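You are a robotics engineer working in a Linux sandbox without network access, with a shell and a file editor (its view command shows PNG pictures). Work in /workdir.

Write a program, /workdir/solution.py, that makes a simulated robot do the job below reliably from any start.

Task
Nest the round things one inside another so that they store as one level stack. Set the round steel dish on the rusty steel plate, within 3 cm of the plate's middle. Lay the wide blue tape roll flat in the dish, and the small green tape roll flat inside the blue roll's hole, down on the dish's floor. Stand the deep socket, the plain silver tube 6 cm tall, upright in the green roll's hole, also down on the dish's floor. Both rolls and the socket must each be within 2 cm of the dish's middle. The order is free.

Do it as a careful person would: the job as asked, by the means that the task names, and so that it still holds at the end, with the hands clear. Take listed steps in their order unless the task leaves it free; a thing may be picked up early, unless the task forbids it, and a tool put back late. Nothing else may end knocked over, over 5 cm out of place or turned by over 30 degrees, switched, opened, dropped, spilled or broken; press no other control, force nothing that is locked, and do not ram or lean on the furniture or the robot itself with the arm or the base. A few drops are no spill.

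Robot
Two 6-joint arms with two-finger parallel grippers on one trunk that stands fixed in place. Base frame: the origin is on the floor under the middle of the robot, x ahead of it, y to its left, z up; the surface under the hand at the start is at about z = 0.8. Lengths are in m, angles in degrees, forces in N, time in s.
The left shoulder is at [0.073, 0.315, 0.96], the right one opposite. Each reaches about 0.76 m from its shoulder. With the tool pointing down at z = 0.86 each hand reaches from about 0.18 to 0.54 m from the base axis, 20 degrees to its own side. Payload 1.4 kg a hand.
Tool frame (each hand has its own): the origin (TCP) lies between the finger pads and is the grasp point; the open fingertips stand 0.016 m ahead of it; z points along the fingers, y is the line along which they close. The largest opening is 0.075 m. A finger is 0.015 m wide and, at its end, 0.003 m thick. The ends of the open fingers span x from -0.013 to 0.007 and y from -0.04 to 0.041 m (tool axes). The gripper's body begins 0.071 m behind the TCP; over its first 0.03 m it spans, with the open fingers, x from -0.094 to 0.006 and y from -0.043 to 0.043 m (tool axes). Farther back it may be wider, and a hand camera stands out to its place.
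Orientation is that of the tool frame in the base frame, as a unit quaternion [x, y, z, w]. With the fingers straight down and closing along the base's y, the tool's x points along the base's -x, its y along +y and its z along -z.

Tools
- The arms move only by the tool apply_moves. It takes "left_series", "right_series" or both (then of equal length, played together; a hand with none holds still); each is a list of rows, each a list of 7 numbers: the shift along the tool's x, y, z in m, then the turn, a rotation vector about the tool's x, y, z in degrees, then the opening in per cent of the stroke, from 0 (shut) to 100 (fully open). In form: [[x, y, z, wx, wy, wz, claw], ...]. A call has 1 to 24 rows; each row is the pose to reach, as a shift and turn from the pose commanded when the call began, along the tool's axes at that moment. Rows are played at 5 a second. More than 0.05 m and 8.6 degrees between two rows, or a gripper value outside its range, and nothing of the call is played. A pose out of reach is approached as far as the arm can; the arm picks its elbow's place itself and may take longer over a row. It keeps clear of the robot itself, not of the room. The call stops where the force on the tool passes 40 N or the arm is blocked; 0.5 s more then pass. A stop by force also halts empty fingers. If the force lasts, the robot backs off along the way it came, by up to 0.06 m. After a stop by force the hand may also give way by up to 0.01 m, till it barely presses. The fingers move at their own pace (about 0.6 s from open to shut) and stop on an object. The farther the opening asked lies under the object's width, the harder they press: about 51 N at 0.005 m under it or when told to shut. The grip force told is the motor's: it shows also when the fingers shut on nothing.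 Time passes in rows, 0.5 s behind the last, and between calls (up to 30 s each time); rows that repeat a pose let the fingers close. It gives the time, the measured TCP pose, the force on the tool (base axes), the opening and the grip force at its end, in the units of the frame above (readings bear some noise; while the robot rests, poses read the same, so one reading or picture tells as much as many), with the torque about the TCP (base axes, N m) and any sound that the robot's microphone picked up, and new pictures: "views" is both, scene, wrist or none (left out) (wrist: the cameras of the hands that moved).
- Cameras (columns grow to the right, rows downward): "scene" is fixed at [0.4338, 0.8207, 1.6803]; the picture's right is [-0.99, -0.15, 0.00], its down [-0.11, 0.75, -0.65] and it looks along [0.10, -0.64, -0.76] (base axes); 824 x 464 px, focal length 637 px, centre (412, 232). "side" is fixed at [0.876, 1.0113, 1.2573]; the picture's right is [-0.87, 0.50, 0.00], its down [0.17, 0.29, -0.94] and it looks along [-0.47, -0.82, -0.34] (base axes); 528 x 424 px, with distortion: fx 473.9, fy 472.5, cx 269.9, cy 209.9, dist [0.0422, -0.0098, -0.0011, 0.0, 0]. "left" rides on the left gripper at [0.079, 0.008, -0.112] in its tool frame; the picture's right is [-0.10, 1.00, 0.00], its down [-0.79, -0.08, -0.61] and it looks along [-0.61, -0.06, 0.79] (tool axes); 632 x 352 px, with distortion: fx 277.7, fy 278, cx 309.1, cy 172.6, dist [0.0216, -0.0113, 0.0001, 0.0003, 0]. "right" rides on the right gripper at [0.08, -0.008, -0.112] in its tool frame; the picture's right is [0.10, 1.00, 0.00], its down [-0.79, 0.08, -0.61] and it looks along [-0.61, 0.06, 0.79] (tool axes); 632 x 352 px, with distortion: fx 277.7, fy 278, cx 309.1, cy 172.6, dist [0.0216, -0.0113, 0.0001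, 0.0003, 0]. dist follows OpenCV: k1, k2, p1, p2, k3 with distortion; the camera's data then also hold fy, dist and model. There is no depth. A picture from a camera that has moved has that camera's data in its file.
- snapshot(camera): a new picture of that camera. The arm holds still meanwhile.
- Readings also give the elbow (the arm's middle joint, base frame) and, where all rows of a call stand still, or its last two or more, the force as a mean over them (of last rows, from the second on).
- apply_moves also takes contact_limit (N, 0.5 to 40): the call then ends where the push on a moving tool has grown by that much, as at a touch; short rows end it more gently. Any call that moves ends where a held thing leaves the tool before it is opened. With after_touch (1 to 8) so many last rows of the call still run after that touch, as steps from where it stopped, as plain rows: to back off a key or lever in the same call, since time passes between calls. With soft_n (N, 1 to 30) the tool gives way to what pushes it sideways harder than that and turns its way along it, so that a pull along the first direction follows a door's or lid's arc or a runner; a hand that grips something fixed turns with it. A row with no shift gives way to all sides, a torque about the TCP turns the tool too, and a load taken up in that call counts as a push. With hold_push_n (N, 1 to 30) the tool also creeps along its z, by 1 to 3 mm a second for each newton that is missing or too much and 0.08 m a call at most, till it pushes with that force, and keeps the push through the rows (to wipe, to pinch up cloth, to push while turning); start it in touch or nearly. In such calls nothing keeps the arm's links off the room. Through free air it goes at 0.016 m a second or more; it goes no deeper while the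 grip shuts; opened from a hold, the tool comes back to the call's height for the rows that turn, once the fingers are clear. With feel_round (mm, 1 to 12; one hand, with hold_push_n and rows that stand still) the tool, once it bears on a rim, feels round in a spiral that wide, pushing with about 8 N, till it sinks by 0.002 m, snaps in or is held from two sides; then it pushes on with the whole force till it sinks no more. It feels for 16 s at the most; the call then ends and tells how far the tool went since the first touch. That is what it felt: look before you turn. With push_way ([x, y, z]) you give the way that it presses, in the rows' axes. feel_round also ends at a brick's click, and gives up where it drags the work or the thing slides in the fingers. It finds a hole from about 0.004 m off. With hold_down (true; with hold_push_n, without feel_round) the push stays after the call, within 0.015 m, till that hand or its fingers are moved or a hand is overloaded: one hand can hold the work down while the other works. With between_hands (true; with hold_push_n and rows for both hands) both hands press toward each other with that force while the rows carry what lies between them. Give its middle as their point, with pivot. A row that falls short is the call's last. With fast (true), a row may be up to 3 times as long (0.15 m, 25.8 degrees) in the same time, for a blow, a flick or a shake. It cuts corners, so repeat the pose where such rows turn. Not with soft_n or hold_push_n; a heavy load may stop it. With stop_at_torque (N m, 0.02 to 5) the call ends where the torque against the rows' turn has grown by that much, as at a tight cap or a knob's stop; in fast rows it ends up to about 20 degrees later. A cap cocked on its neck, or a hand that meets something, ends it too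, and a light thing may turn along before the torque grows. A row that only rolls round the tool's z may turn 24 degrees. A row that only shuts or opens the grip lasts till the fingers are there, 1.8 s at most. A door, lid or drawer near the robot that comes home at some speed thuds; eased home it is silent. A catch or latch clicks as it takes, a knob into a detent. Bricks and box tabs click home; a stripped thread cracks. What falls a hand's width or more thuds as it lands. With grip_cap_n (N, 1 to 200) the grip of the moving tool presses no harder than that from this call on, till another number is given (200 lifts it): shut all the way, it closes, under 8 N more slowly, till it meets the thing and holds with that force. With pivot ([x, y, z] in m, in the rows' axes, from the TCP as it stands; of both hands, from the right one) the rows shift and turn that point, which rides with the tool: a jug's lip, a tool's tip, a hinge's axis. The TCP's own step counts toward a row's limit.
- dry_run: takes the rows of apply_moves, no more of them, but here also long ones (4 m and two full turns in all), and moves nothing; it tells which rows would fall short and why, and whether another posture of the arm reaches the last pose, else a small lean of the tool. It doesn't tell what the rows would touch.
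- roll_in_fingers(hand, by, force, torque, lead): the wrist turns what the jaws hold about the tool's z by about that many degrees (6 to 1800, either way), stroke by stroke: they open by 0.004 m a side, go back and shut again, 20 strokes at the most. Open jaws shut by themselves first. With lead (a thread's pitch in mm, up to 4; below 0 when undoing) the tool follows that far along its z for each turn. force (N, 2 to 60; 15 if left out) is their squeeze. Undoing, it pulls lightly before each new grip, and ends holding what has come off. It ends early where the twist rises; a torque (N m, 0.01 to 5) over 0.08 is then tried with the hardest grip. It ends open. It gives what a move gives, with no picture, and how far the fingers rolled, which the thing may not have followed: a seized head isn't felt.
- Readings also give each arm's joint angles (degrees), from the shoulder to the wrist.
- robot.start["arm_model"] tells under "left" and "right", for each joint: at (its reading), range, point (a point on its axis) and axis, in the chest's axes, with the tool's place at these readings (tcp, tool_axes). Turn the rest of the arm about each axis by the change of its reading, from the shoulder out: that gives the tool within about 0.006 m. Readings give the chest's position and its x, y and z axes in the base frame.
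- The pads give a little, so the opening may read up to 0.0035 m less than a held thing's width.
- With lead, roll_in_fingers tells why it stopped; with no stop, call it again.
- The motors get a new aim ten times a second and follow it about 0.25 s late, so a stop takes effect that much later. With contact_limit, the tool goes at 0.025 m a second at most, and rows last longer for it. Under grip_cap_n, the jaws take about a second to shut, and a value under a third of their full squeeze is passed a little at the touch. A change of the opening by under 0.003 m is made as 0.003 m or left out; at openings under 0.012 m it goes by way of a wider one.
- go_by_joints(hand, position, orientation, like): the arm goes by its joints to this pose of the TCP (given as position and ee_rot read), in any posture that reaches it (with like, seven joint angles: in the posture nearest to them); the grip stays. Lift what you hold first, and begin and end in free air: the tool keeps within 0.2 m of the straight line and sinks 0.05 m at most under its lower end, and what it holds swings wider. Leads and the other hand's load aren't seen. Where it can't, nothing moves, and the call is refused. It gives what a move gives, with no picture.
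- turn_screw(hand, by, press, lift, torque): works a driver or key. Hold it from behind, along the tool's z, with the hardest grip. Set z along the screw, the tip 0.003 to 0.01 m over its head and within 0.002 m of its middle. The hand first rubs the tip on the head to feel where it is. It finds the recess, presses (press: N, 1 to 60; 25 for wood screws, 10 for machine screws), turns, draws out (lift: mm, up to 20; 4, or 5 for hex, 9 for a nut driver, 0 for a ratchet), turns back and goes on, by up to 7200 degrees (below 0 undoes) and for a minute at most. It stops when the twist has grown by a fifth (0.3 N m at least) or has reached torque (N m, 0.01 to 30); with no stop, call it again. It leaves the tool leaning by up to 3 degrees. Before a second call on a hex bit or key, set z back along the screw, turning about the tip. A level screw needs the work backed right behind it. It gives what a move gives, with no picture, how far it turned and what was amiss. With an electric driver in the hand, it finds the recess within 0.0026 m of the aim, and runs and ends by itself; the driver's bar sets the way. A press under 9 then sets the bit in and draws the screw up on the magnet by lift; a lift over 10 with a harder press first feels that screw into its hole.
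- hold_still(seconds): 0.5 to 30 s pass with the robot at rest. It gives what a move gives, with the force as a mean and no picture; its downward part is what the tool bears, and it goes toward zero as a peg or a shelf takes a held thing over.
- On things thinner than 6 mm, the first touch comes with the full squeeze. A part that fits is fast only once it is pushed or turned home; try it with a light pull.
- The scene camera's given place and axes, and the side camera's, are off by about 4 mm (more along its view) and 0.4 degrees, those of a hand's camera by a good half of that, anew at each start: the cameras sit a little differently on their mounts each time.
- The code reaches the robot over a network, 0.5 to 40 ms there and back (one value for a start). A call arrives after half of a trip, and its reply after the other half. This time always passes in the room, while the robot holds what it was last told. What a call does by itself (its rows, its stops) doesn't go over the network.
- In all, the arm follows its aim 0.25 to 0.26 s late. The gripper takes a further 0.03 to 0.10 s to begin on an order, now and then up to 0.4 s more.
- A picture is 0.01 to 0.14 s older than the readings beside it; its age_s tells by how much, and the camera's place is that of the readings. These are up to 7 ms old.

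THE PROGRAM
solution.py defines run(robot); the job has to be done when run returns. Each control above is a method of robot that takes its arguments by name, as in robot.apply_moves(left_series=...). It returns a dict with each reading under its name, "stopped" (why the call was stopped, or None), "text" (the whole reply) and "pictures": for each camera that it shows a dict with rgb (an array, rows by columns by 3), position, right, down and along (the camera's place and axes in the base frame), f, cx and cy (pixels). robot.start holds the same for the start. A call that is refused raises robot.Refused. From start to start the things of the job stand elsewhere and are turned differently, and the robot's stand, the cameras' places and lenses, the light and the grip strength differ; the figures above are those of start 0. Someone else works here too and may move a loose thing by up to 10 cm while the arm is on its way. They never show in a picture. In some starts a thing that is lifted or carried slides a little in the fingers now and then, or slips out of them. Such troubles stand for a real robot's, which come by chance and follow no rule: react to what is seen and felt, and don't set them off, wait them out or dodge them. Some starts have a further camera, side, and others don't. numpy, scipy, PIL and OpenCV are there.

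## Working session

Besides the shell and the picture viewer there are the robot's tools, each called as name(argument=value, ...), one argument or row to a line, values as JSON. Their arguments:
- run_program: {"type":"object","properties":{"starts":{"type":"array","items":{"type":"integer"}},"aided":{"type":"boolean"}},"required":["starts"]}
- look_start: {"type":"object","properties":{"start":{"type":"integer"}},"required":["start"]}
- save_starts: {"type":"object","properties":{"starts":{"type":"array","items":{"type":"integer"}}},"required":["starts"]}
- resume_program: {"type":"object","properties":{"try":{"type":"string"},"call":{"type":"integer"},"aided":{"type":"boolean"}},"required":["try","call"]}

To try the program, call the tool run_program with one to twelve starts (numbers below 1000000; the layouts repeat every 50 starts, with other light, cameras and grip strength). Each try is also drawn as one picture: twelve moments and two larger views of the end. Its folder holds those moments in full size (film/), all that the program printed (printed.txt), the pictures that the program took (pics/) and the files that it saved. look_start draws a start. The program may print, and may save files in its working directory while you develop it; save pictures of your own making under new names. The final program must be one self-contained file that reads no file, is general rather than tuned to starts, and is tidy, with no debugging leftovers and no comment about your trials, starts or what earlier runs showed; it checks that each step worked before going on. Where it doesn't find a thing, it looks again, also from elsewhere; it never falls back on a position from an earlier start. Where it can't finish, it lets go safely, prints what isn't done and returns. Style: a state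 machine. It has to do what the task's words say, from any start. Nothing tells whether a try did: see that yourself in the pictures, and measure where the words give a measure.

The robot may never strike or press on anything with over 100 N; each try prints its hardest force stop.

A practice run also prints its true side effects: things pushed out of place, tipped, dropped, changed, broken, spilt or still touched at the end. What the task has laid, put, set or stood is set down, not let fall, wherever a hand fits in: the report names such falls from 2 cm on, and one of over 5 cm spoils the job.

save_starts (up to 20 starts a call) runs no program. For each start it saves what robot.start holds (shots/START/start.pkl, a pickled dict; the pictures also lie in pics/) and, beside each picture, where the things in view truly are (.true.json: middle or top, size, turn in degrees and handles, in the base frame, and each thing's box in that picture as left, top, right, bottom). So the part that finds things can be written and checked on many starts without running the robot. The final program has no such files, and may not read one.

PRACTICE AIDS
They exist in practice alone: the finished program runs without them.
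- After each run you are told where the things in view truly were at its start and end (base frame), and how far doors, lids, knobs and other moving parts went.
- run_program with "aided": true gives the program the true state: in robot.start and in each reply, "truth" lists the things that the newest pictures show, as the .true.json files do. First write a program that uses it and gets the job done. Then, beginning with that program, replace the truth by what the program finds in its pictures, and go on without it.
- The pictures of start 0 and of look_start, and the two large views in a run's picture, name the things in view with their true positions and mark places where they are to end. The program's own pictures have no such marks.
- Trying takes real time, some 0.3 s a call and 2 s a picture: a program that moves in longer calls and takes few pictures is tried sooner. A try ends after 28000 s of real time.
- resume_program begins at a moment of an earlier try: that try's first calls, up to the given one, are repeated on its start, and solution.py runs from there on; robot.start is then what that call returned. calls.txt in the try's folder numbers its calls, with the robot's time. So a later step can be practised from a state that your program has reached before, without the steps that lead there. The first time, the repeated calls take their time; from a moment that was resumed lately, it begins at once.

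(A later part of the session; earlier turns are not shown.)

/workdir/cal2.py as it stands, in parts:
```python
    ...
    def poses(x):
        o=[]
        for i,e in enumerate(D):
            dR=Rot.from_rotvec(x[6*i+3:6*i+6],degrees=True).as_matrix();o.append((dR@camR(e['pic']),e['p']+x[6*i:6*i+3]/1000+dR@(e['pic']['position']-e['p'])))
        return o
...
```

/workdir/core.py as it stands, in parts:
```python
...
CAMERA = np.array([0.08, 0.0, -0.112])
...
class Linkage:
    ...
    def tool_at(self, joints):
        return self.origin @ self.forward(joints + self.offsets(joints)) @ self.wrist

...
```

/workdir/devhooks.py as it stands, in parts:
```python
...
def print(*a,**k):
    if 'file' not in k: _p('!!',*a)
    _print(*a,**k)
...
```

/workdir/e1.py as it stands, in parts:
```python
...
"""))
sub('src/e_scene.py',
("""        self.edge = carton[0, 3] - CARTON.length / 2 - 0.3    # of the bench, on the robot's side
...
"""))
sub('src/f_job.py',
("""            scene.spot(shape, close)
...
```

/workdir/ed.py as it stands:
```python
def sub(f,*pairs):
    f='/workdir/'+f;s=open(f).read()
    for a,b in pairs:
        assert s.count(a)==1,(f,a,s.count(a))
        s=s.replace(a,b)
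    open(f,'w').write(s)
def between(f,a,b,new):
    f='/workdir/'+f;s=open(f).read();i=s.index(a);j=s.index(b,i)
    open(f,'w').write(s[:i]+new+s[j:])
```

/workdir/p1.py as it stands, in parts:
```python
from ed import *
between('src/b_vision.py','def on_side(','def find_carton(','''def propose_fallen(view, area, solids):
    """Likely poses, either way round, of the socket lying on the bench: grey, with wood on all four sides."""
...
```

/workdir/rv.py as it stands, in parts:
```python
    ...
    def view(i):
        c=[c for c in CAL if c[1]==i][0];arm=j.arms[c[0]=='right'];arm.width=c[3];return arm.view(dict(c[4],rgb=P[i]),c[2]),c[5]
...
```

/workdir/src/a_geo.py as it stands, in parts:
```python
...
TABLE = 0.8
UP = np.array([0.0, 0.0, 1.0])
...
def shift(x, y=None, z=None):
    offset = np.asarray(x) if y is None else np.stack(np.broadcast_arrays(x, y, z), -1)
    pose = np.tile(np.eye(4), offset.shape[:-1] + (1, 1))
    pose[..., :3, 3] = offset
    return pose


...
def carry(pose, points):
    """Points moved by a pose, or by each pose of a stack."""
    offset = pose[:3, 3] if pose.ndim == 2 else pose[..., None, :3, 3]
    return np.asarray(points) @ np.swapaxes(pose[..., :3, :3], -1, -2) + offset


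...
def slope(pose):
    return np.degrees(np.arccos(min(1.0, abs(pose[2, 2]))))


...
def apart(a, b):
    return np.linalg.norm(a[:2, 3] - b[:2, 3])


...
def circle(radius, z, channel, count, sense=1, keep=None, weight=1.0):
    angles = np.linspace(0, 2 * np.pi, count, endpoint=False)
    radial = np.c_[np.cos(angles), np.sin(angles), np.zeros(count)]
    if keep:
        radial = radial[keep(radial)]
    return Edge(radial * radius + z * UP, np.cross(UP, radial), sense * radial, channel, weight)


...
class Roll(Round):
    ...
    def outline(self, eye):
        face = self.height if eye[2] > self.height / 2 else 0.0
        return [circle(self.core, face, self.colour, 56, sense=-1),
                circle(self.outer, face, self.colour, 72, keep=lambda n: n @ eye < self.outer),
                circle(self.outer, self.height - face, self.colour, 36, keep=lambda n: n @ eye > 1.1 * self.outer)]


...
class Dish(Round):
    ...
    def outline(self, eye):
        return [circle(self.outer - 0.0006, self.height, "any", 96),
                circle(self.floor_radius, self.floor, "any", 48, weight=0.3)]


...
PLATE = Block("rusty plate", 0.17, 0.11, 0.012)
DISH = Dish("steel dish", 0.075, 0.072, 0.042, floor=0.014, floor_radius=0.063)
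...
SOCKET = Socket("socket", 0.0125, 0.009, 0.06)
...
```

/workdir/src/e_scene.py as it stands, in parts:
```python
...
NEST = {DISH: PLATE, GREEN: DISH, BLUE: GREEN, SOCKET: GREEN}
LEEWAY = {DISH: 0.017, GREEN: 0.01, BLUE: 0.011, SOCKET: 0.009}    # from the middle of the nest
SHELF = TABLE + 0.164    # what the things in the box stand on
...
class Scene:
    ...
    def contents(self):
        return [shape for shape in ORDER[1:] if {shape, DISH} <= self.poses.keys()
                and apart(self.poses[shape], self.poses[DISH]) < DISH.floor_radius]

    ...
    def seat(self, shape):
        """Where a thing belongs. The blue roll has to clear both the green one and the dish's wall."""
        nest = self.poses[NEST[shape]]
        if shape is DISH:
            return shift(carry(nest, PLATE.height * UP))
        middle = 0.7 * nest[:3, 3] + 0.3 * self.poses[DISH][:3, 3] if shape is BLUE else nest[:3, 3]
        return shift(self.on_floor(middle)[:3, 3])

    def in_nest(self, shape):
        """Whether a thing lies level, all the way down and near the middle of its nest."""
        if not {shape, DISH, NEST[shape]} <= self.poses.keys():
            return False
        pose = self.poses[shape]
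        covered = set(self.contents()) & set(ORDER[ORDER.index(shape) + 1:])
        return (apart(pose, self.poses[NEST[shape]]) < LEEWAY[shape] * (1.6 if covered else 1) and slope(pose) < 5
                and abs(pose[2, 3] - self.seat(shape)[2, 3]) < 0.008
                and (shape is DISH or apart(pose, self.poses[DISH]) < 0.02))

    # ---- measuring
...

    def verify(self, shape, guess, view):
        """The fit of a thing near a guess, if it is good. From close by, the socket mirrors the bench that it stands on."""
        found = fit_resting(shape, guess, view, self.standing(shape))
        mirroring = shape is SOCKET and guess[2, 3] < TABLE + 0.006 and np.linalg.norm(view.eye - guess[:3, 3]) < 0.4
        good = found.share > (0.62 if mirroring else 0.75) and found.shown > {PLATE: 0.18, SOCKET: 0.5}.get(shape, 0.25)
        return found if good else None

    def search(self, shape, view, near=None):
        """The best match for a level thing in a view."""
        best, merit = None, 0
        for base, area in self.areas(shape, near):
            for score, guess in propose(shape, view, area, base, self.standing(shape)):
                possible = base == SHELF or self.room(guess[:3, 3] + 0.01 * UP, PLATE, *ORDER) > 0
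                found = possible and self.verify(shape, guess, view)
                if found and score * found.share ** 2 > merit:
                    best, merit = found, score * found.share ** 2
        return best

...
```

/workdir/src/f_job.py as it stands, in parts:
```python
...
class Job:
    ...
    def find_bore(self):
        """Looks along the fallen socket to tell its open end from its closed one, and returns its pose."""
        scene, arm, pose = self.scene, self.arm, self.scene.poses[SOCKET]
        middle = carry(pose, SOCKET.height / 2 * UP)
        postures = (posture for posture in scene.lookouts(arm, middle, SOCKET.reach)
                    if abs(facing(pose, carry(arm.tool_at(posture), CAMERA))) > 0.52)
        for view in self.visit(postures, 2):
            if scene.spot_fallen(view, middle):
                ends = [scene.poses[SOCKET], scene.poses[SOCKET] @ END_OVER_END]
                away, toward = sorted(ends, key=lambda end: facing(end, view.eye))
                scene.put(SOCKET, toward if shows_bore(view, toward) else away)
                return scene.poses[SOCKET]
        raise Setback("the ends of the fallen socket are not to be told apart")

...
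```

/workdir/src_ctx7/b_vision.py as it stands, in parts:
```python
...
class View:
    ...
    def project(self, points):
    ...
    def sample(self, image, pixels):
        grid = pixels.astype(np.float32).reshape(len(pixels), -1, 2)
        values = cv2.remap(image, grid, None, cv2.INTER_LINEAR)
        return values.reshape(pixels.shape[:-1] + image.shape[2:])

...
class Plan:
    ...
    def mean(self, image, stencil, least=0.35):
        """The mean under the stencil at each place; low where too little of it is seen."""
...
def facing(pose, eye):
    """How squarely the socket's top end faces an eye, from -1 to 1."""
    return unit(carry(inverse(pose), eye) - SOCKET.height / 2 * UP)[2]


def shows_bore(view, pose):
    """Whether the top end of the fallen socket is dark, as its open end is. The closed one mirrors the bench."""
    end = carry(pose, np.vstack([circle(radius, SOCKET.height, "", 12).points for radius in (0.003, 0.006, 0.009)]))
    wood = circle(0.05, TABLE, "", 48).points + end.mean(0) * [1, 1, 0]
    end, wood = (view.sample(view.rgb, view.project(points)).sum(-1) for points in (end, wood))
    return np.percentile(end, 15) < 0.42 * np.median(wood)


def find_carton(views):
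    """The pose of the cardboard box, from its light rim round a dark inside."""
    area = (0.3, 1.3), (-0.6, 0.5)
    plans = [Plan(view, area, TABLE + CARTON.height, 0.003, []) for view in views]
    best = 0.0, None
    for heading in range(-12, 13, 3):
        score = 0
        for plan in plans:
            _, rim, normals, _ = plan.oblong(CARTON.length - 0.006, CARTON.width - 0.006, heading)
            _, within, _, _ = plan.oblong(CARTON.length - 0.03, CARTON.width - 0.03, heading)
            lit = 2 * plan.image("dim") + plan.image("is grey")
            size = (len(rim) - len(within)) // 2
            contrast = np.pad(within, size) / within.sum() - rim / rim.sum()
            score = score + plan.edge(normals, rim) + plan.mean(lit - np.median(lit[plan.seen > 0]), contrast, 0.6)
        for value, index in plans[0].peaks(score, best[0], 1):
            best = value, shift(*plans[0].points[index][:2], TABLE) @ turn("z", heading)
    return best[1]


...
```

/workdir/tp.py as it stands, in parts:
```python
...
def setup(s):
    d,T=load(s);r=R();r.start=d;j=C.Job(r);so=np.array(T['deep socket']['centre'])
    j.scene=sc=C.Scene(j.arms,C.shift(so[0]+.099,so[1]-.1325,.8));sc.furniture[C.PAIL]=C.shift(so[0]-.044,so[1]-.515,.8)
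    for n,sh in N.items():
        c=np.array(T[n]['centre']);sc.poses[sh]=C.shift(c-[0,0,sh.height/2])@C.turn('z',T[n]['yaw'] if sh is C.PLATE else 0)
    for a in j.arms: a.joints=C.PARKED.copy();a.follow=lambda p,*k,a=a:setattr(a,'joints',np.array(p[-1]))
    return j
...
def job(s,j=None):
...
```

View /workdir/v/a.png

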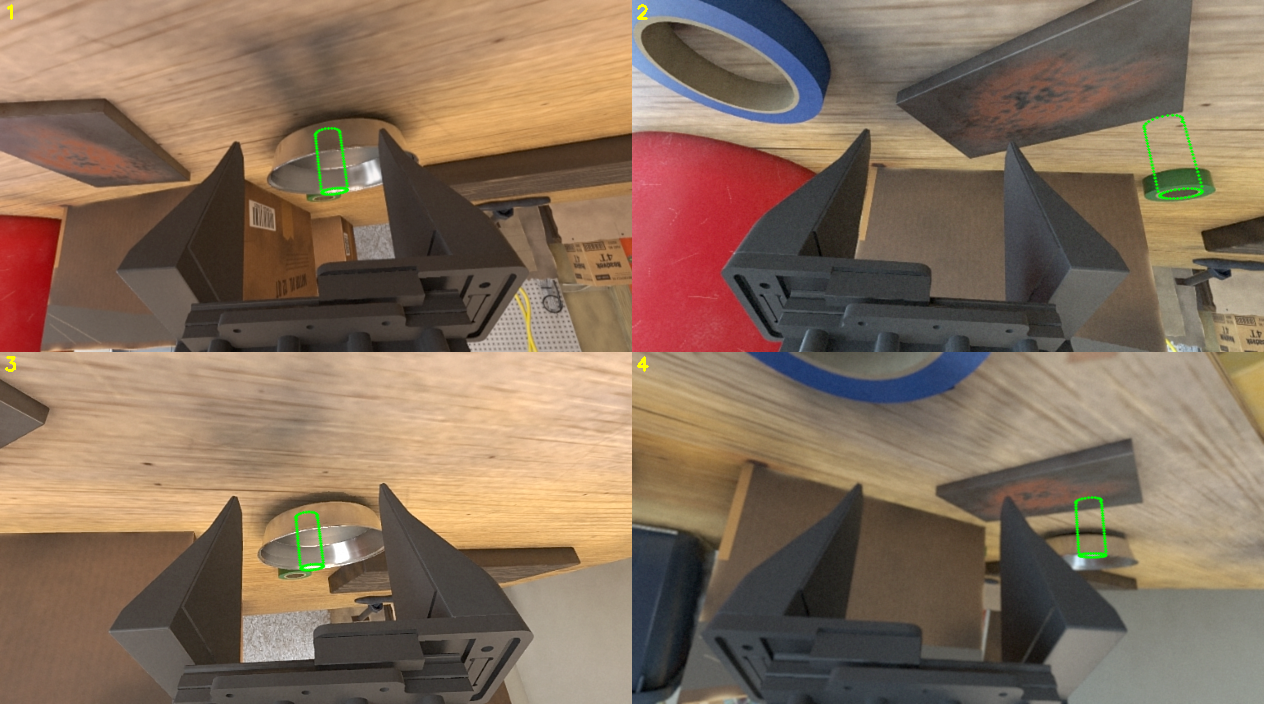

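```bash
cd /workdir; cat > e2.py <<'E'
from ed import *
between('src/b_vision.py','def shows_bore','def find_carton','''def shows_bore(view, pose):
    """Whether there is a dark disc about the top end of the fallen socket. Its closed end mirrors the bench."""
    disc = np.vstack([circle(radius, SOCKET.height, "", 12).points for radius in (0.002, 0.005, 0.007)])
    discs = carry(pose @ shift(0, 0, np.arange(-0.016, 0.005, 0.002)), disc)
    wood = circle(0.05, TABLE, "", 48).points + discs.mean((0, 1)) * [1, 1, 0]
    discs, wood = (view.sample(view.rgb, view.project(points)).sum(-1) for points in (discs, wood))
    return np.percentile(discs, 30, axis=1).min() < 0.34 * np.median(wood)


''')
sub('src/e_scene.py',
('''    def verify(self, shape, guess, view):
''','''    def verify(self, shape, guess, view, score=0.0):
'''),
('''        good = found.share > (0.62 if mirroring else 0.75) and found.shown > {PLATE: 0.18, SOCKET: 0.5}.get(shape, 0.25)
        return found if good else None
''','''        least = 0.75 if not mirroring else 0.45 if score > 0.65 else 0.62
        return found if found.share > least and found.shown > {PLATE: 0.18, SOCKET: 0.5}.get(shape, 0.25) else None
'''),
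("self.verify(shape, guess, view)\n                if found and","self.verify(shape, guess, view, score)\n                if found and"),
('''        """Where a thing belongs. The blue roll has to clear both the green one and the dish's wall."""
''','''        """Where a thing belongs. The dish has to clear what is beside the plate, the blue roll the dish's wall."""
'''),
('''            return shift(carry(nest, PLATE.height * UP))
''','''            rings = [circle(radius, PLATE.height, "", 12).points for radius in (0, 0.005, 0.01, 0.015, 0.02)]
            spots = nest[:3, 3] + np.vstack(rings)
            room = self.room(spots + 0.01 * UP, PLATE, DISH, *self.contents())
            return shift(spots[np.minimum(room, DISH.outer + 0.008).argmax()])
'''),
('''        pose = self.poses[shape]
        covered =''','''        pose, seat = self.poses[shape], self.seat(shape)
        base, limit = (PLATE, 0.028) if shape is DISH else (DISH, 0.02)
        covered ='''),
('''        return (apart(pose, self.poses[NEST[shape]]) < LEEWAY[shape] * (1.6 if covered else 1) and slope(pose) < 5
                and abs(pose[2, 3] - self.seat(shape)[2, 3]) < 0.008
                and (shape is DISH or apart(pose, self.poses[DISH]) < 0.02))
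''','''        return (apart(pose, seat) < LEEWAY[shape] * (1.6 if covered else 1) and apart(pose, self.poses[base]) < limit
                and slope(pose) < 5 and abs(pose[2, 3] - seat[2, 3]) < 0.008)
'''),
("# from the middle of the nest","# from where each belongs"),
("all the way down and near the middle of its nest","all the way down and near where it belongs"))
sub('src/f_job.py',
("if abs(facing(pose, carry(arm.tool_at(posture), CAMERA))) > 0.52)","if 0.52 < abs(facing(pose, carry(arm.tool_at(posture), CAMERA))) < 0.8)"))
E
python3 e2.py; ./build.sh devhooks.py; python3 tp.py 25 21 34 0 38 17; cat > tp4.py <<'E'
"""offline: someone moves the plate (before the dish is set) by up to 10 cm"""
from tp import *
rng=np.random.default_rng(int(sys.argv[1]))
for s in rng.permutation(40)[:int(sys.argv[2])]:
    j=setup(s);sc=j.scene;p=sc.poses[C.PLATE]
    for _ in range(200):
        a=rng.uniform(0,6.28);q=C.shift(rng.uniform(.06,.1)*np.array([np.cos(a),np.sin(a),0]))@p
        rim=C.carry(q,np.vstack([e.points for e in C.PLATE.outline(C.UP)]))
        if sc.room(rim,C.PLATE).min()>.01 and rim[:,0].min()>sc.edge+.01: break
    sc.poses[C.PLATE]=q
    print(s,q[:2,3]*1000,'room %.0f'%(1000*sc.room(q[:3,3]+[0,0,.02],C.PLATE)),*job(s,j),flush=True)
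E
timeout 500 python3 tp4.py 1 40
```

```text
25 L19:2 | L25:5 | L15:3 | L62:5>30,24 L25:3 | 3s
21 L22:3 | drag6/38 L30:6 | R30:5 | L74:9>5,-15 L30:3 | 3s
34 L22:3 | drag6/42 L35:6 | R15:3 | L66:6>30,19 L25:3 | 4s
0 L25:3 | drag14/46 L35:6 | R30:4 | L86:14>5,-25 R30:3 | 3s
38 L22:3 | drag10/42 L30:5 | R20:3 | L66:6>30,19 L25:3 | 4s
17 L29:4 | L40:8 | R25:4 | L86:14>5,-25 R30:3 | 2s
9 [422. 213.] room 109 L19:2 | drag10/54 L35:6 | L15:3 | L62:6>30,34 L20:2 |
23 [446. 178.] room 131 L22:3 | drag10/46 L25:5 | L25:4 | L62:6>30,29 L20:2 |
17 [506. -66.] room 161 L22:3 | L40:7 | R15:3 | L86:14>5,-25 R20:2 |
28 [440.  -4.] room 137 L19:3 | drag5/26 L20:4 | R15:3 | L66:6>30,19 L25:3 |
0 [ 531. -115.] room 138 L29:4 | drag14/46 L40:7 | R15:3 | L86:15>5,-25 R20:2 |
7 [463. 108.] room 115 L22:3 | drag6/42 L35:6 | L30:4 | L66:6>30,24 L25:2 |
6 [394. 112.] room 183 L19:2 | drag10/50 L35:6 | L20:3 | L62:6>30,29 L20:2 |
22 [375.   8.] room 152 L19:2 | drag6/38 L30:6 | R10:3 | L62:5>30,19 L15:2 |
15 [433. -82.] room 108 L22:3 | drag5/38 L30:6 | R10:3 | L66:6>30,19 L25:3 |
16 [522. -47.] room 155 L22:3 | drag10/42 L30:6 | R20:3 | L86:14>5,-25 R25:2 |
3 [468. 154.] room 124 L19:2 | L40:7 | L25:4 | L74:8>7,-10 L25:2 |
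29 [393.  50.] room 123 L19:2 | L40:7 | R15:3 | L66:6>30,19 L25:2 |
20 [484. -33.] room 93 L22:3 | drag14/50 L30:6 | R15:3 | L66:6>30,19 L30:3 |
19 [343. -51.] room 115 L22:3 | drag10/30 L15:4 | R10:3 | L62:5>30,24 L15:2 |
27 [395.  66.] room 182 L19:2 | L35:6 | R15:3 | L62:6>30,29 L20:2 |
39 [473.  18.] room 97 L22:3 | L40:7 | R20:3 | L62:6>30,24 L25:3 |
1 [433.  62.] room 107 L19:2 | L30:5 | R20:3 | L74:9>10,39 L15:2 |
11 [413. -13.] room 119 L19:2 | L40:7 | R10:3 | L66:6>30,19 L25:2 |
36 [444.  35.] room 130 L22:3 | L35:6 | R15:3 | L82:11>5,-25 R20:2 |
26 [462.  65.] room 165 L22:3 | drag10/46 L30:6 | R20:4 | L70:8>10,39 L15:2 |
25 [430. 102.] room 97 L19:2 | L20:5 | L15:3 | L62:6>30,29 L20:3 |
34 [439.  64.] room 138 L22:3 | drag6/42 L35:6 | R20:3 | L66:6>27,24 L20:2 |
24 [ 578. -116.] room 99 L38:5 | drag10/46 drag6/30 L20:8>12,14 R40:7 | R25:4 | L86:14>5,-25 R30:3 |
31 [474. -29.] room 95 L22:3 | drag10/50 L35:6 | R15:3 | L70:8>10,24 L25:2 |
35 [351.  83.] room 176 L19:2 | L40:7 | R15:3 | L62:5>30,24 L15:2 |
4 [482.   3.] room 145 L22:3 | L40:7 | R20:3 | L74:9>10,34 L20:2 |
14 [437.  71.] room 190 L19:2 | drag6/42 L35:6 | R20:3 | L74:9>10,39 L15:2 |
21 [448. 131.] room 119 L19:3 | drag6/38 L30:6 | R30:4 | L74:9>5,-15 L25:3 |
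37 [439. -52.] room 119 L22:3 | drag10/42 L30:5 | R10:3 | L66:6>30,19 L25:3 |
30 [458.  45.] room 119 L19:2 | drag10/26 L20:4 | R20:3 | L66:6>30,19 L25:3 |
2 [434. -46.] room 118 L22:3 | drag10/46 L35:6 | R10:3 | L66:6>30,19 L25:3 |
33 [483.  18.] room 144 L22:3 | drag10/46 L30:6 | R20:4 | L74:9>10,34 L20:2 |
12 [391.  18.] room 114 L19:2 | drag10/46 L25:5 | R10:3 | L62:5>30,24 L20:2 |
10 [391.  38.] room 136 L19:2 | L40:7 | R10:3 | L62:5>30,24 L20:2 |
5 [446. -30.] room 181 L22:3 | drag14/54 L30:6 | R15:3 | L82:11>5,-25 R15:2 |
8 [506.   8.] room 121 L22:3 | L30:6 | R20:4 | L70:8>10,34 L25:3 |
32 [ 371. -140.] room 102 L22:3 | drag5/42 L35:6 | R15:3 | L66:6>30,19 L25:3 |
18 [454. -54.] room 143 L22:3 | drag10/34 L25:5 | R10:3 | L70:8>10,24 L25:2 |
13 [ 463. -115.] room 114 L22:3 | drag10/54 L35:6 | R10:3 | L66:6>30,19 L35:4 |
38 [430. -48.] room 118 L22:3 | drag10/42 L30:5 | R10:3 | L66:6>30,19 L25:3 |
```

run_program(
  starts=[180,175,155,178,151,156,162,164,165,167,169,170],
  aided=true,
)

```text
start 180: the program ran to its end; ended at 391 s after 200 calls; force stops 0; side effects: none; picture: runs/025_start180/film.png
truly, at the start (base frame, m): steel parts dish middle [0.406, 0.355, 0.821], turned 118.0 degrees; steel plate middle [0.434, -0.048, 0.806], turned -61.0 degrees; masking tape middle [0.379, -0.241, 0.812], turned 63.0 degrees; insulating tape middle [0.591, 0.138, 0.809], turned 96.0 degrees; deep socket middle [0.668, 0.065, 0.994], turned -90.0 degrees; drift punch middle [0.625, -0.178, 0.976], turned -70.0 degrees; bit brace middle [0.658, -0.415, 0.963], turned 32.0 degrees; red pail middle [0.624, -0.45, 0.98], turned -90.0 degrees; ball bearing race middle [0.61, -0.118, 0.97], turned -90.0 degrees; rusty 11 mm combination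 wrench middle [0.603, 0.002, 0.968], turned -88.0 degrees; 3/8 in combination wrench middle [0.62, 0.001, 0.975], turned -76.0 degrees; 10 mm combination wrench middle [0.635, 0.011, 0.968], turned -94.0 degrees; rusty 11 mm combination wrench middle [0.668, -0.195, 0.968], turned -2.0 degrees; 9 mm combination wrench middle [0.663, -0.165, 0.968], turned -10.0 degrees; pail handle middle [0.578, -0.581, 1.023], turned to -0.0 degrees (shut 0.0, open 237.0); rivet tin middle [0.67, 0.0, 0.982], turned -82.0 degrees
truly, at the end (base frame, m): steel parts dish middle [0.436, -0.05, 0.833], turned 76.0 degrees; steel plate middle [0.434, -0.048, 0.806], turned -61.0 degrees; masking tape middle [0.435, -0.048, 0.838], turned 87.0 degrees; insulating tape middle [0.438, -0.054, 0.835], turned 77.0 degrees; deep socket middle [0.441, -0.056, 0.856], turned -113.0 degrees; pail handle middle [0.578, -0.581, 1.023], turned to -0.0 degrees (shut 0.0, open 237.0); red pail middle [0.624, -0.45, 0.98], turned -90.0 degrees; bit brace middle [0.658, -0.415, 0.963], turned 32.0 degrees; screw jack middle [0.665, -0.528, 0.921], turned -90.0 degrees; drift punch middle [0.625, -0.178, 0.976], turned -70.0 degrees
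truly, parts that move: pail handle turns from 0 (shut) to 237 (open) degrees: -0 at the start, -0 to -0 on the way, -0 at the end; steel case lid turns from 0 (shut) to 100 (open) degrees: -0 at the start, -0 to -0 on the way, -0 at the end
grasp: the left arm stopped: stopped in row 8 (left hand): the held thing left the tool; the commanded pose is now the measured one
All four things are nested on the plate.

start 175: the program ran to its end; ended at 356 s after 186 calls; force stops 0; side effects: none; picture: runs/025_start175/film.png
truly, at the start (base frame, m): steel parts dish middle [0.386, 0.338, 0.821], turned 10.0 degrees; steel plate middle [0.445, 0.031, 0.806], turned 100.0 degrees; masking tape middle [0.292, -0.106, 0.812], turned 163.0 degrees; insulating tape middle [0.545, 0.375, 0.809], turned -99.0 degrees; deep socket middle [0.618, 0.115, 0.994], turned -90.0 degrees; drift punch middle [0.575, -0.128, 0.976], turned -70.0 degrees; ball bearing race middle [0.56, -0.068, 0.97], turned -90.0 degrees; rusty 11 mm combination wrench middle [0.618, -0.145, 0.968], turned -2.0 degrees; 9 mm combination wrench middle [0.613, -0.115, 0.968], turned -10.0 degrees; red pail middle [0.574, -0.4, 0.98], turned -90.0 degrees; spark plug box middle [0.657, -0.129, 0.986], turned -60.0 degrees; rusty 11 mm combination wrench middle [0.553, 0.052, 0.968], turned -88.0 degrees; 10 mm combination wrench middle [0.585, 0.061, 0.968], turned -94.0 degrees; 3/8 in combination wrench middle [0.57, 0.051, 0.975], turned -76.0 degrees; steel case lid middle [0.617, -0.018, 0.961], turned to -0.0 degrees (shut 0.0, open 100.0); rivet tin middle [0.62, 0.05, 0.982], turned -82.0 degrees
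truly, at the end (base frame, m): steel parts dish middle [0.444, 0.036, 0.833], turned -48.0 degrees; steel plate middle [0.445, 0.031, 0.806], turned 100.0 degrees; masking tape middle [0.445, 0.033, 0.838], turned -171.0 degrees; insulating tape middle [0.446, 0.036, 0.835], turned -104.0 degrees; deep socket middle [0.446, 0.039, 0.856], turned -68.0 degrees; pail handle middle [0.528, -0.531, 1.023], turned to -0.0 degrees (shut 0.0, open 237.0); red pail middle [0.574, -0.4, 0.98], turned -90.0 degrees; perforated steel strip middle [0.652, -0.441, 1.027], turned -92.0 degrees; drift punch middle [0.575, -0.128, 0.976], turned -70.0 degrees; flat file middle [0.684, -0.366, 0.998], turned -92.0 degrees
truly, parts that move: steel case lid turns from 0 (shut) to 100 (open) degrees: -0 at the start, -0 to -0 on the way, -0 at the end; pail handle turns from 0 (shut) to 237 (open) degrees: -0 at the start, -0 to -0 on the way, -0 at the end
All four things are nested on the plate.

start 155: the program ran to its end; ended at 492 s after 245 calls; force stops 0; side effects: none; picture: runs/025_start155/film.png
truly, at the start (base frame, m): steel parts dish middle [0.47, 0.282, 0.821], turned 149.0 degrees; steel plate middle [0.501, -0.087, 0.806], turned -160.0 degrees; masking tape middle [0.515, -0.269, 0.812], turned -164.0 degrees; insulating tape middle [0.762, 0.118, 0.809], turned -134.0 degrees; deep socket middle [0.718, 0.015, 0.994], turned -90.0 degrees; drift punch middle [0.675, -0.228, 0.976], turned -70.0 degrees; ball bearing race middle [0.66, -0.168, 0.97], turned -90.0 degrees; rusty 11 mm combination wrench middle [0.718, -0.245, 0.968], turned -2.0 degrees; 9 mm combination wrench middle [0.713, -0.215, 0.968], turned -10.0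 degrees; red pail middle [0.674, -0.5, 0.98], turned -90.0 degrees; rusty 11 mm combination wrench middle [0.653, -0.048, 0.968], turned -88.0 degrees; steel case lid middle [0.717, -0.118, 0.961], turned to -0.0 degrees (shut 0.0, open 100.0); spark plug box middle [0.757, -0.229, 0.986], turned -60.0 degrees; 3/8 in combination wrench middle [0.67, -0.049, 0.975], turned -76.0 degrees; 10 mm combination wrench middle [0.685, -0.039, 0.968], turned -94.0 degrees; rivet tin middle [0.72, -0.05, 0.982], turned -82.0 degrees
truly, at the end (base frame, m): steel parts dish middle [0.507, -0.094, 0.833], turned 138.0 degrees; steel plate middle [0.501, -0.087, 0.806], turned -160.0 degrees; masking tape middle [0.507, -0.095, 0.838], turned -156.0 degrees; insulating tape middle [0.508, -0.1, 0.835], turned -163.0 degrees; deep socket middle [0.506, -0.1, 0.856], turned -93.0 degrees; red pail middle [0.674, -0.5, 0.98], turned -90.0 degrees; pail handle middle [0.628, -0.631, 1.023], turned to -0.0 degrees (shut 0.0, open 237.0)
truly, parts that move: steel case lid turns from 0 (shut) to 100 (open) degrees: -0 at the start, -0 to -0 on the way, -0 at the end; pail handle turns from 0 (shut) to 237 (open) degrees: -0 at the start, -0 to -0 on the way, -0 at the end
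grasp: the right arm stopped: stopped in row 6 (right hand): the held thing left the tool; the commanded pose is now the measured one
grasp: the right arm stopped: stopped in row 8 (right hand): the held thing left the tool; the commanded pose is now the measured one
All four things are nested on the plate.

start 178: the program ran to its end; ended at 357 s after 200 calls; force stops 0; side effects: none; picture: runs/025_start178/film.png
truly, at the start (base frame, m): steel parts dish middle [0.411, 0.288, 0.821], turned 88.0 degrees; steel plate middle [0.397, 0.064, 0.806], turned -68.0 degrees; masking tape middle [0.489, -0.204, 0.812], turned -180.0 degrees; insulating tape middle [0.582, 0.143, 0.809], turned -90.0 degrees; deep socket middle [0.668, 0.065, 0.994], turned -90.0 degrees; bit brace middle [0.658, -0.415, 0.963], turned 32.0 degrees; red pail middle [0.624, -0.45, 0.98], turned -90.0 degrees; rivet tin middle [0.67, 0.0, 0.982], turned -82.0 degrees; spark plug box middle [0.707, -0.179, 0.986], turned -60.0 degrees; steel case lid middle [0.667, -0.068, 0.961], turned to -0.0 degrees (shut 0.0, open 100.0)
truly, at the end (base frame, m): steel parts dish middle [0.398, 0.061, 0.833], turned 47.0 degrees; steel plate middle [0.397, 0.064, 0.806], turned -68.0 degrees; masking tape middle [0.396, 0.063, 0.838], turned -151.0 degrees; insulating tape middle [0.4, 0.06, 0.835], turned -80.0 degrees; deep socket middle [0.4, 0.059, 0.856], turned -100.0 degrees; pail handle middle [0.578, -0.581, 1.023], turned to -0.0 degrees (shut 0.0, open 237.0); red pail middle [0.624, -0.45, 0.98], turned -90.0 degrees; bit brace middle [0.658, -0.415, 0.963], turned 32.0 degrees
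truly, parts that move: steel case lid turns from 0 (shut) to 100 (open) degrees: -0 at the start, -0 to -0 on the way, -0 at the end; pail handle turns from 0 (shut) to 237 (open) degrees: -0 at the start, -0 to -0 on the way, -0 at the end
All four things are nested on the plate.

start 151: the program ran to its end; ended at 321 s after 177 calls; force stops 0; side effects: none; picture: runs/025_start151/film.png
truly, at the start (base frame, m): steel parts dish middle [0.423, 0.243, 0.821], turned -42.0 degrees; steel plate middle [0.439, -0.015, 0.806], turned -94.0 degrees; masking tape middle [0.469, -0.205, 0.812], turned -26.0 degrees; insulating tape middle [0.621, 0.205, 0.809], turned -112.0 degrees; deep socket middle [0.718, 0.065, 0.994], turned -90.0 degrees; drift punch middle [0.675, -0.178, 0.976], turned -70.0 degrees; red pail middle [0.674, -0.45, 0.98], turned -90.0 degrees; ball bearing race middle [0.66, -0.118, 0.97], turned -90.0 degrees; rusty 11 mm combination wrench middle [0.718, -0.195, 0.968], turned -2.0 degrees; 9 mm combination wrench middle [0.713, -0.165, 0.968], turned -10.0 degrees; spark plug box middle [0.757, -0.179, 0.986], turned -60.0 degrees; steel tool case middle [0.717, -0.068, 0.881], turned -90.0 degrees; rusty 11 mm combination wrench middle [0.653, 0.002, 0.968], turned -88.0 degrees; steel case lid middle [0.717, -0.068, 0.961], turned to -0.0 degrees (shut 0.0, open 100.0); 3/8 in combination wrench middle [0.67, 0.001, 0.975], turned -76.0 degrees; 10 mm combination wrench middle [0.685, 0.011, 0.968], turned -94.0 degrees
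truly, at the end (base frame, m): steel parts dish middle [0.443, -0.019, 0.833], turned -66.0 degrees; steel plate middle [0.439, -0.015, 0.806], turned -94.0 degrees; masking tape middle [0.443, -0.022, 0.838], turned -6.0 degrees; insulating tape middle [0.442, -0.017, 0.835], turned -143.0 degrees; deep socket middle [0.442, -0.018, 0.856], turned -109.0 degrees; red pail middle [0.674, -0.45, 0.98], turned -90.0 degrees
truly, parts that move: steel case lid turns from 0 (shut) to 100 (open) degrees: -0 at the start, -0 to -0 on the way, -0 at the end; pail handle turns from 0 (shut) to 237 (open) degrees: -0 at the start, -0 to -0 on the way, -0 at the end
All four things are nested on the plate.

start 156: the program ran to its end; ended at 411 s after 212 calls; force stops 0; side effects: none; picture: runs/025_start156/film.png
truly, at the start (base frame, m): steel parts dish middle [0.36, 0.412, 0.821], turned 0.0 degrees; steel plate middle [0.371, 0.053, 0.806], turned -60.0 degrees; masking tape middle [0.33, -0.161, 0.812], turned -3.0 degrees; insulating tape middle [0.75, 0.268, 0.809], turned 63.0 degrees; deep socket middle [0.668, 0.165, 0.994], turned -90.0 degrees; 3/8 in combination wrench middle [0.62, 0.101, 0.975], turned -76.0 degrees; 10 mm combination wrench middle [0.635, 0.111, 0.968], turned -94.0 degrees; red pail middle [0.624, -0.35, 0.98], turned -90.0 degrees; bit brace middle [0.658, -0.315, 0.963], turned 32.0 degrees; rivet tin middle [0.67, 0.1, 0.982], turned -82.0 degrees; pail handle middle [0.578, -0.481, 1.023], turned to -0.0 degrees (shut 0.0, open 237.0); screw jack middle [0.665, -0.428, 0.921], turned -90.0 degrees; steel case lid middle [0.667, 0.032, 0.961], turned to -0.0 degrees (shut 0.0, open 100.0); ball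 bearing race middle [0.61, -0.018, 0.97], turned -90.0 degrees; drift punch middle [0.625, -0.078, 0.976], turned -70.0 degrees; rusty 11 mm combination wrench middle [0.668, -0.095, 0.968], turned -2.0 degrees
truly, at the end (base frame, m): steel parts dish middle [0.377, 0.047, 0.833], turned -47.0 degrees; steel plate middle [0.371, 0.053, 0.806], turned -60.0 degrees; masking tape middle [0.379, 0.045, 0.838], turned 2.0 degrees; insulating tape middle [0.375, 0.05, 0.835], turned 21.0 degrees; deep socket middle [0.375, 0.05, 0.856], turned -111.0 degrees; pail handle middle [0.578, -0.481, 1.023], turned to -0.0 degrees (shut 0.0, open 237.0); red pail middle [0.624, -0.35, 0.98], turned -90.0 degrees; bit brace middle [0.658, -0.315, 0.963], turned 32.0 degrees; screw jack middle [0.665, -0.428, 0.921], turned -90.0 degrees; perforated steel strip middle [0.702, -0.391, 1.027], turned -92.0 degrees
truly, parts that move: pail handle turns from 0 (shut) to 237 (open) degrees: -0 at the start, -0 to -0 on the way, -0 at the end; steel case lid turns from 0 (shut) to 100 (open) degrees: -0 at the start, -0 to -0 on the way, -0 at the end
survey: the right hand sees too little of the bench
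All four things are nested on the plate.

start 162: the program ran to its end; ended at 360 s after 187 calls; force stops 0; side effects: none; picture: runs/025_start162/film.png
truly, at the start (base frame, m): steel parts dish middle [0.432, 0.33, 0.821], turned 153.0 degrees; steel plate middle [0.342, 0.087, 0.806], turned 160.0 degrees; masking tape middle [0.323, -0.137, 0.812], turned -108.0 degrees; insulating tape middle [0.699, 0.201, 0.809], turned 170.0 degrees; deep socket middle [0.618, 0.115, 0.994], turned -90.0 degrees; drift punch middle [0.575, -0.128, 0.976], turned -70.0 degrees; ball bearing race middle [0.56, -0.068, 0.97], turned -90.0 degrees; rusty 11 mm combination wrench middle [0.618, -0.145, 0.968], turned -2.0 degrees; red pail middle [0.574, -0.4, 0.98], turned -90.0 degrees; 9 mm combination wrench middle [0.613, -0.115, 0.968], turned -10.0 degrees; spark plug box middle [0.657, -0.129, 0.986], turned -60.0 degrees; steel case lid middle [0.617, -0.018, 0.961], turned to -0.0 degrees (shut 0.0, open 100.0); rivet tin middle [0.62, 0.05, 0.982], turned -82.0 degrees; orange lot tag middle [0.663, -0.021, 1.015], its own corners [[0.672, 0.017, 1.067], [0.625, -0.039, 0.966], [0.654, -0.06, 0.964], [0.703, -0.001, 1.063]], 72% lying open; nail box middle [0.738, -0.112, 0.889], turned -90.0 degrees; perforated steel strip middle [0.652, -0.441, 1.027], turned -92.0 degrees
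truly, at the end (base frame, m): steel parts dish middle [0.341, 0.086, 0.833], turned 105.0 degrees; steel plate middle [0.342, 0.087, 0.806], turned 160.0 degrees; masking tape middle [0.339, 0.085, 0.838], turned -74.0 degrees; insulating tape middle [0.344, 0.083, 0.835], turned 134.0 degrees; deep socket middle [0.343, 0.083, 0.856], turned -109.0 degrees; red pail middle [0.574, -0.4, 0.98], turned -90.0 degrees; perforated steel strip middle [0.652, -0.441, 1.027], turned -92.0 degrees; drift punch middle [0.575, -0.128, 0.976], turned -70.0 degrees; flat file middle [0.684, -0.366, 0.998], turned -92.0 degrees
truly, parts that move: steel case lid turns from 0 (shut) to 100 (open) degrees: -0 at the start, -0 to -0 on the way, -0 at the end; pail handle turns from 0 (shut) to 237 (open) degrees: -0 at the start, -0 to -0 on the way, -0 at the end
All four things are nested on the plate.

start 164: the program ran to its end; ended at 357 s after 195 calls; force stops 0; side effects: none; picture: runs/025_start164/film.png
truly, at the start (base frame, m): steel parts dish middle [0.459, 0.335, 0.821], turned -155.0 degrees; steel plate middle [0.408, 0.001, 0.806], turned -130.0 degrees; masking tape middle [0.403, -0.255, 0.812], turned 64.0 degrees; insulating tape middle [0.732, 0.264, 0.809], turned 124.0 degrees; deep socket middle [0.718, 0.065, 0.994], turned -90.0 degrees; drift punch middle [0.675, -0.178, 0.976], turned -70.0 degrees; red pail middle [0.674, -0.45, 0.98], turned -90.0 degrees; ball bearing race middle [0.66, -0.118, 0.97], turned -90.0 degrees; rusty 11 mm combination wrench middle [0.718, -0.195, 0.968], turned -2.0 degrees; 9 mm combination wrench middle [0.713, -0.165, 0.968], turned -10.0 degrees; spark plug box middle [0.757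, -0.179, 0.986], turned -60.0 degrees; steel case lid middle [0.717, -0.068, 0.961], turned to -0.0 degrees (shut 0.0, open 100.0); rusty 11 mm combination wrench middle [0.653, 0.002, 0.968], turned -88.0 degrees; 3/8 in combination wrench middle [0.67, 0.001, 0.975], turned -76.0 degrees; perforated steel strip middle [0.752, -0.491, 1.027], turned -92.0 degrees; 10 mm combination wrench middle [0.685, 0.011, 0.968], turned -94.0 degrees
truly, at the end (base frame, m): steel parts dish middle [0.415, -0.005, 0.833], turned 180.0 degrees; steel plate middle [0.408, 0.001, 0.806], turned -130.0 degrees; masking tape middle [0.416, -0.005, 0.838], turned 90.0 degrees; insulating tape middle [0.414, -0.006, 0.835], turned 94.0 degrees; deep socket middle [0.415, -0.008, 0.856], turned -108.0 degrees; red pail middle [0.674, -0.45, 0.98], turned -90.0 degrees
truly, parts that move: steel case lid turns from 0 (shut) to 100 (open) degrees: -0 at the start, -0 to -0 on the way, -0 at the end; pail handle turns from 0 (shut) to 237 (open) degrees: -0 at the start, -0 to -0 on the way, -0 at the end
All four things are nested on the plate.

start 165: the program ran to its end; ended at 428 s after 225 calls; force stops 0; side effects: none; picture: runs/025_start165/film.png
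truly, at the start (base frame, m): steel parts dish middle [0.454, 0.203, 0.821], turned -25.0 degrees; steel plate middle [0.377, -0.027, 0.806], turned -97.0 degrees; masking tape middle [0.371, -0.234, 0.812], turned 32.0 degrees; insulating tape middle [0.682, 0.161, 0.809], turned 9.0 degrees; deep socket middle [0.668, 0.065, 0.994], turned -90.0 degrees; drift punch middle [0.625, -0.178, 0.976], turned -70.0 degrees; red pail middle [0.624, -0.45, 0.98], turned -90.0 degrees; ball bearing race middle [0.61, -0.118, 0.97], turned -90.0 degrees; rusty 11 mm combination wrench middle [0.603, 0.002, 0.968], turned -88.0 degrees; 3/8 in combination wrench middle [0.62, 0.001, 0.975], turned -76.0 degrees; 10 mm combination wrench middle [0.635, 0.011, 0.968], turned -94.0 degrees; rusty 11 mm combination wrench middle [0.668, -0.195, 0.968], turned -2.0 degrees; 9 mm combination wrench middle [0.663, -0.165, 0.968], turned -10.0 degrees; pail handle middle [0.578, -0.581, 1.023], turned to -0.0 degrees (shut 0.0, open 237.0); rivet tin middle [0.67, 0.0, 0.982], turned -82.0 degrees; screw jack middle [0.665, -0.528, 0.921], turned -90.0 degrees
truly, at the end (base frame, m): steel parts dish middle [0.377, -0.028, 0.833], turned -63.0 degrees; steel plate middle [0.377, -0.027, 0.806], turned -97.0 degrees; masking tape middle [0.378, -0.031, 0.838], turned 58.0 degrees; insulating tape middle [0.376, -0.024, 0.835], turned -34.0 degrees; deep socket middle [0.378, -0.027, 0.856], turned -118.0 degrees; pail handle middle [0.578, -0.581, 1.023], turned to -0.0 degrees (shut 0.0, open 237.0); red pail middle [0.624, -0.45, 0.98], turned -90.0 degrees; screw jack middle [0.665, -0.528, 0.921], turned -90.0 degrees; drift punch middle [0.625, -0.178, 0.976], turned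 -70.0 degrees
truly, parts that move: pail handle turns from 0 (shut) to 237 (open) degrees: -0 at the start, -0 to -0 on the way, -0 at the end; steel case lid turns from 0 (shut) to 100 (open) degrees: -0 at the start, -0 to -0 on the way, -0 at the end
grasp: the left arm stopped: stopped in row 7 (left hand): the held thing left the tool; the commanded pose is now the measured one
All four things are nested on the plate.

start 167: the program ran to its end; ended at 721 s after 276 calls; force stops 0; side effects: spark socket tipped; picture: runs/025_start167/film.png
truly, at the start (base frame, m): steel parts dish middle [0.48, 0.269, 0.821], turned -28.0 degrees; steel plate middle [0.566, -0.082, 0.806], turned 171.0 degrees; masking tape middle [0.482, -0.282, 0.812], turned -77.0 degrees; insulating tape middle [0.687, 0.325, 0.809], turned 156.0 degrees; deep socket middle [0.768, 0.065, 0.994], turned -90.0 degrees; drift punch middle [0.725, -0.178, 0.976], turned -70.0 degrees; red pail middle [0.724, -0.45, 0.98], turned -90.0 degrees; ball bearing race middle [0.71, -0.118, 0.97], turned -90.0 degrees; rusty 11 mm combination wrench middle [0.768, -0.195, 0.968], turned -2.0 degrees; 9 mm combination wrench middle [0.763, -0.165, 0.968], turned -10.0 degrees; pail handle middle [0.678, -0.581, 1.023], turned to -0.0 degrees (shut 0.0, open 237.0); rusty 11 mm combination wrench middle [0.703, 0.002, 0.968], turned -88.0 degrees; spark plug box middle [0.807, -0.179, 0.986], turned -60.0 degrees; steel case lid middle [0.767, -0.068, 0.961], turned to -0.0 degrees (shut 0.0, open 100.0); 3/8 in combination wrench middle [0.72, 0.001, 0.975], turned -76.0 degrees
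truly, at the end (base frame, m): steel parts dish middle [0.566, -0.092, 0.833], turned -86.0 degrees; steel plate middle [0.566, -0.082, 0.806], turned 171.0 degrees; masking tape middle [0.567, -0.092, 0.838], turned -53.0 degrees; insulating tape middle [0.571, -0.096, 0.835], turned 111.0 degrees; deep socket middle [0.46, -0.265, 0.812], turned -135.0 degrees
truly, parts that move: pail handle turns from 0 (shut) to 237 (open) degrees: -0 at the start, -0 to -0 on the way, -0 at the end; steel case lid turns from 0 (shut) to 100 (open) degrees: -0 at the start, -0 to -0 on the way, -0 at the end
grasp: the left hand is blocked
Not in place: socket

start 169: the program ran to its end; ended at 352 s after 183 calls; force stops 0; side effects: none; picture: runs/025_start169/film.png
truly, at the start (base frame, m): steel parts dish middle [0.493, 0.265, 0.821], turned 1.0 degrees; steel plate middle [0.299, 0.034, 0.806], turned 65.0 degrees; masking tape middle [0.284, -0.211, 0.812], turned 177.0 degrees; insulating tape middle [0.65, 0.19, 0.809], turned -172.0 degrees; deep socket middle [0.618, 0.115, 0.994], turned -90.0 degrees; drift punch middle [0.575, -0.128, 0.976], turned -70.0 degrees; ball bearing race middle [0.56, -0.068, 0.97], turned -90.0 degrees; rusty 11 mm combination wrench middle [0.618, -0.145, 0.968], turned -2.0 degrees; 9 mm combination wrench middle [0.613, -0.115, 0.968], turned -10.0 degrees; red pail middle [0.574, -0.4, 0.98], turned -90.0 degrees; spark plug box middle [0.657, -0.129, 0.986], turned -60.0 degrees; rusty 11 mm combination wrench middle [0.553, 0.052, 0.968], turned -88.0 degrees; steel tool case middle [0.617, -0.018, 0.881], turned -90.0 degrees; steel case lid middle [0.617, -0.018, 0.961], turned to -0.0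 degrees (shut 0.0, open 100.0); 10 mm combination wrench middle [0.585, 0.061, 0.968], turned -94.0 degrees; 3/8 in combination wrench middle [0.57, 0.051, 0.975], turned -76.0 degrees
truly, at the end (base frame, m): steel parts dish middle [0.299, 0.034, 0.833], turned -33.0 degrees; steel plate middle [0.299, 0.034, 0.806], turned 65.0 degrees; masking tape middle [0.299, 0.032, 0.838], turned -162.0 degrees; insulating tape middle [0.298, 0.035, 0.835], turned 140.0 degrees; deep socket middle [0.298, 0.035, 0.856], turned -114.0 degrees; pail handle middle [0.528, -0.531, 1.023], turned to -0.0 degrees (shut 0.0, open 237.0); red pail middle [0.574, -0.4, 0.98], turned -90.0 degrees; perforated steel strip middle [0.652, -0.441, 1.027], turned -92.0 degrees; drift punch middle [0.575, -0.128, 0.976], turned -70.0 degrees; flat file middle [0.684, -0.366, 0.998], turned -92.0 degrees
truly, parts that move: steel case lid turns from 0 (shut) to 100 (open) degrees: -0 at the start, -0 to -0 on the way, -0 at the end; pail handle turns from 0 (shut) to 237 (open) degrees: -0 at the start, -0 to -0 on the way, -0 at the end
All four things are nested on the plate.

start 170: the program ran to its end; ended at 403 s after 216 calls; force stops 0; side effects: none; picture: runs/025_start170/film.png
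truly, at the start (base frame, m): steel parts dish middle [0.481, 0.344, 0.821], turned 119.0 degrees; steel plate middle [0.423, 0.014, 0.806], turned -92.0 degrees; masking tape middle [0.371, -0.24, 0.812], turned -175.0 degrees; insulating tape middle [0.752, 0.188, 0.809], turned -171.0 degrees; deep socket middle [0.668, 0.065, 0.994], turned -90.0 degrees; drift punch middle [0.625, -0.178, 0.976], turned -70.0 degrees; red pail middle [0.624, -0.45, 0.98], turned -90.0 degrees; ball bearing race middle [0.61, -0.118, 0.97], turned -90.0 degrees; rusty 11 mm combination wrench middle [0.668, -0.195, 0.968], turned -2.0 degrees; 9 mm combination wrench middle [0.663, -0.165, 0.968], turned -10.0 degrees; pail handle middle [0.578, -0.581, 1.023], turned to -0.0 degrees (shut 0.0, open 237.0); spark plug box middle [0.707, -0.179, 0.986], turned -60.0 degrees; rusty 11 mm combination wrench middle [0.603, 0.002, 0.968], turned -88.0 degrees; steel case lid middle [0.667, -0.068, 0.961], turned to -0.0 degrees (shut 0.0, open 100.0); 3/8 in combination wrench middle [0.62, 0.001, 0.975], turned -76.0 degrees
truly, at the end (base frame, m): steel parts dish middle [0.424, 0.014, 0.833], turned 69.0 degrees; steel plate middle [0.423, 0.014, 0.806], turned -92.0 degrees; masking tape middle [0.423, 0.017, 0.838], turned -137.0 degrees; insulating tape middle [0.426, 0.014, 0.835], turned 157.0 degrees; deep socket middle [0.426, 0.013, 0.856], turned -120.0 degrees; pail handle middle [0.578, -0.581, 1.023], turned to -0.0 degrees (shut 0.0, open 237.0); red pail middle [0.624, -0.45, 0.98], turned -90.0 degrees; drift punch middle [0.625, -0.178, 0.976], turned -70.0 degrees
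truly, parts that move: pail handle turns from 0 (shut) to 237 (open) degrees: -0 at the start, -0 to -0 on the way, -0 at the end; steel case lid turns from 0 (shut) to 100 (open) degrees: -0 at the start, -0 to -0 on the way, -0 at the end
All four things are nested on the plate.
```

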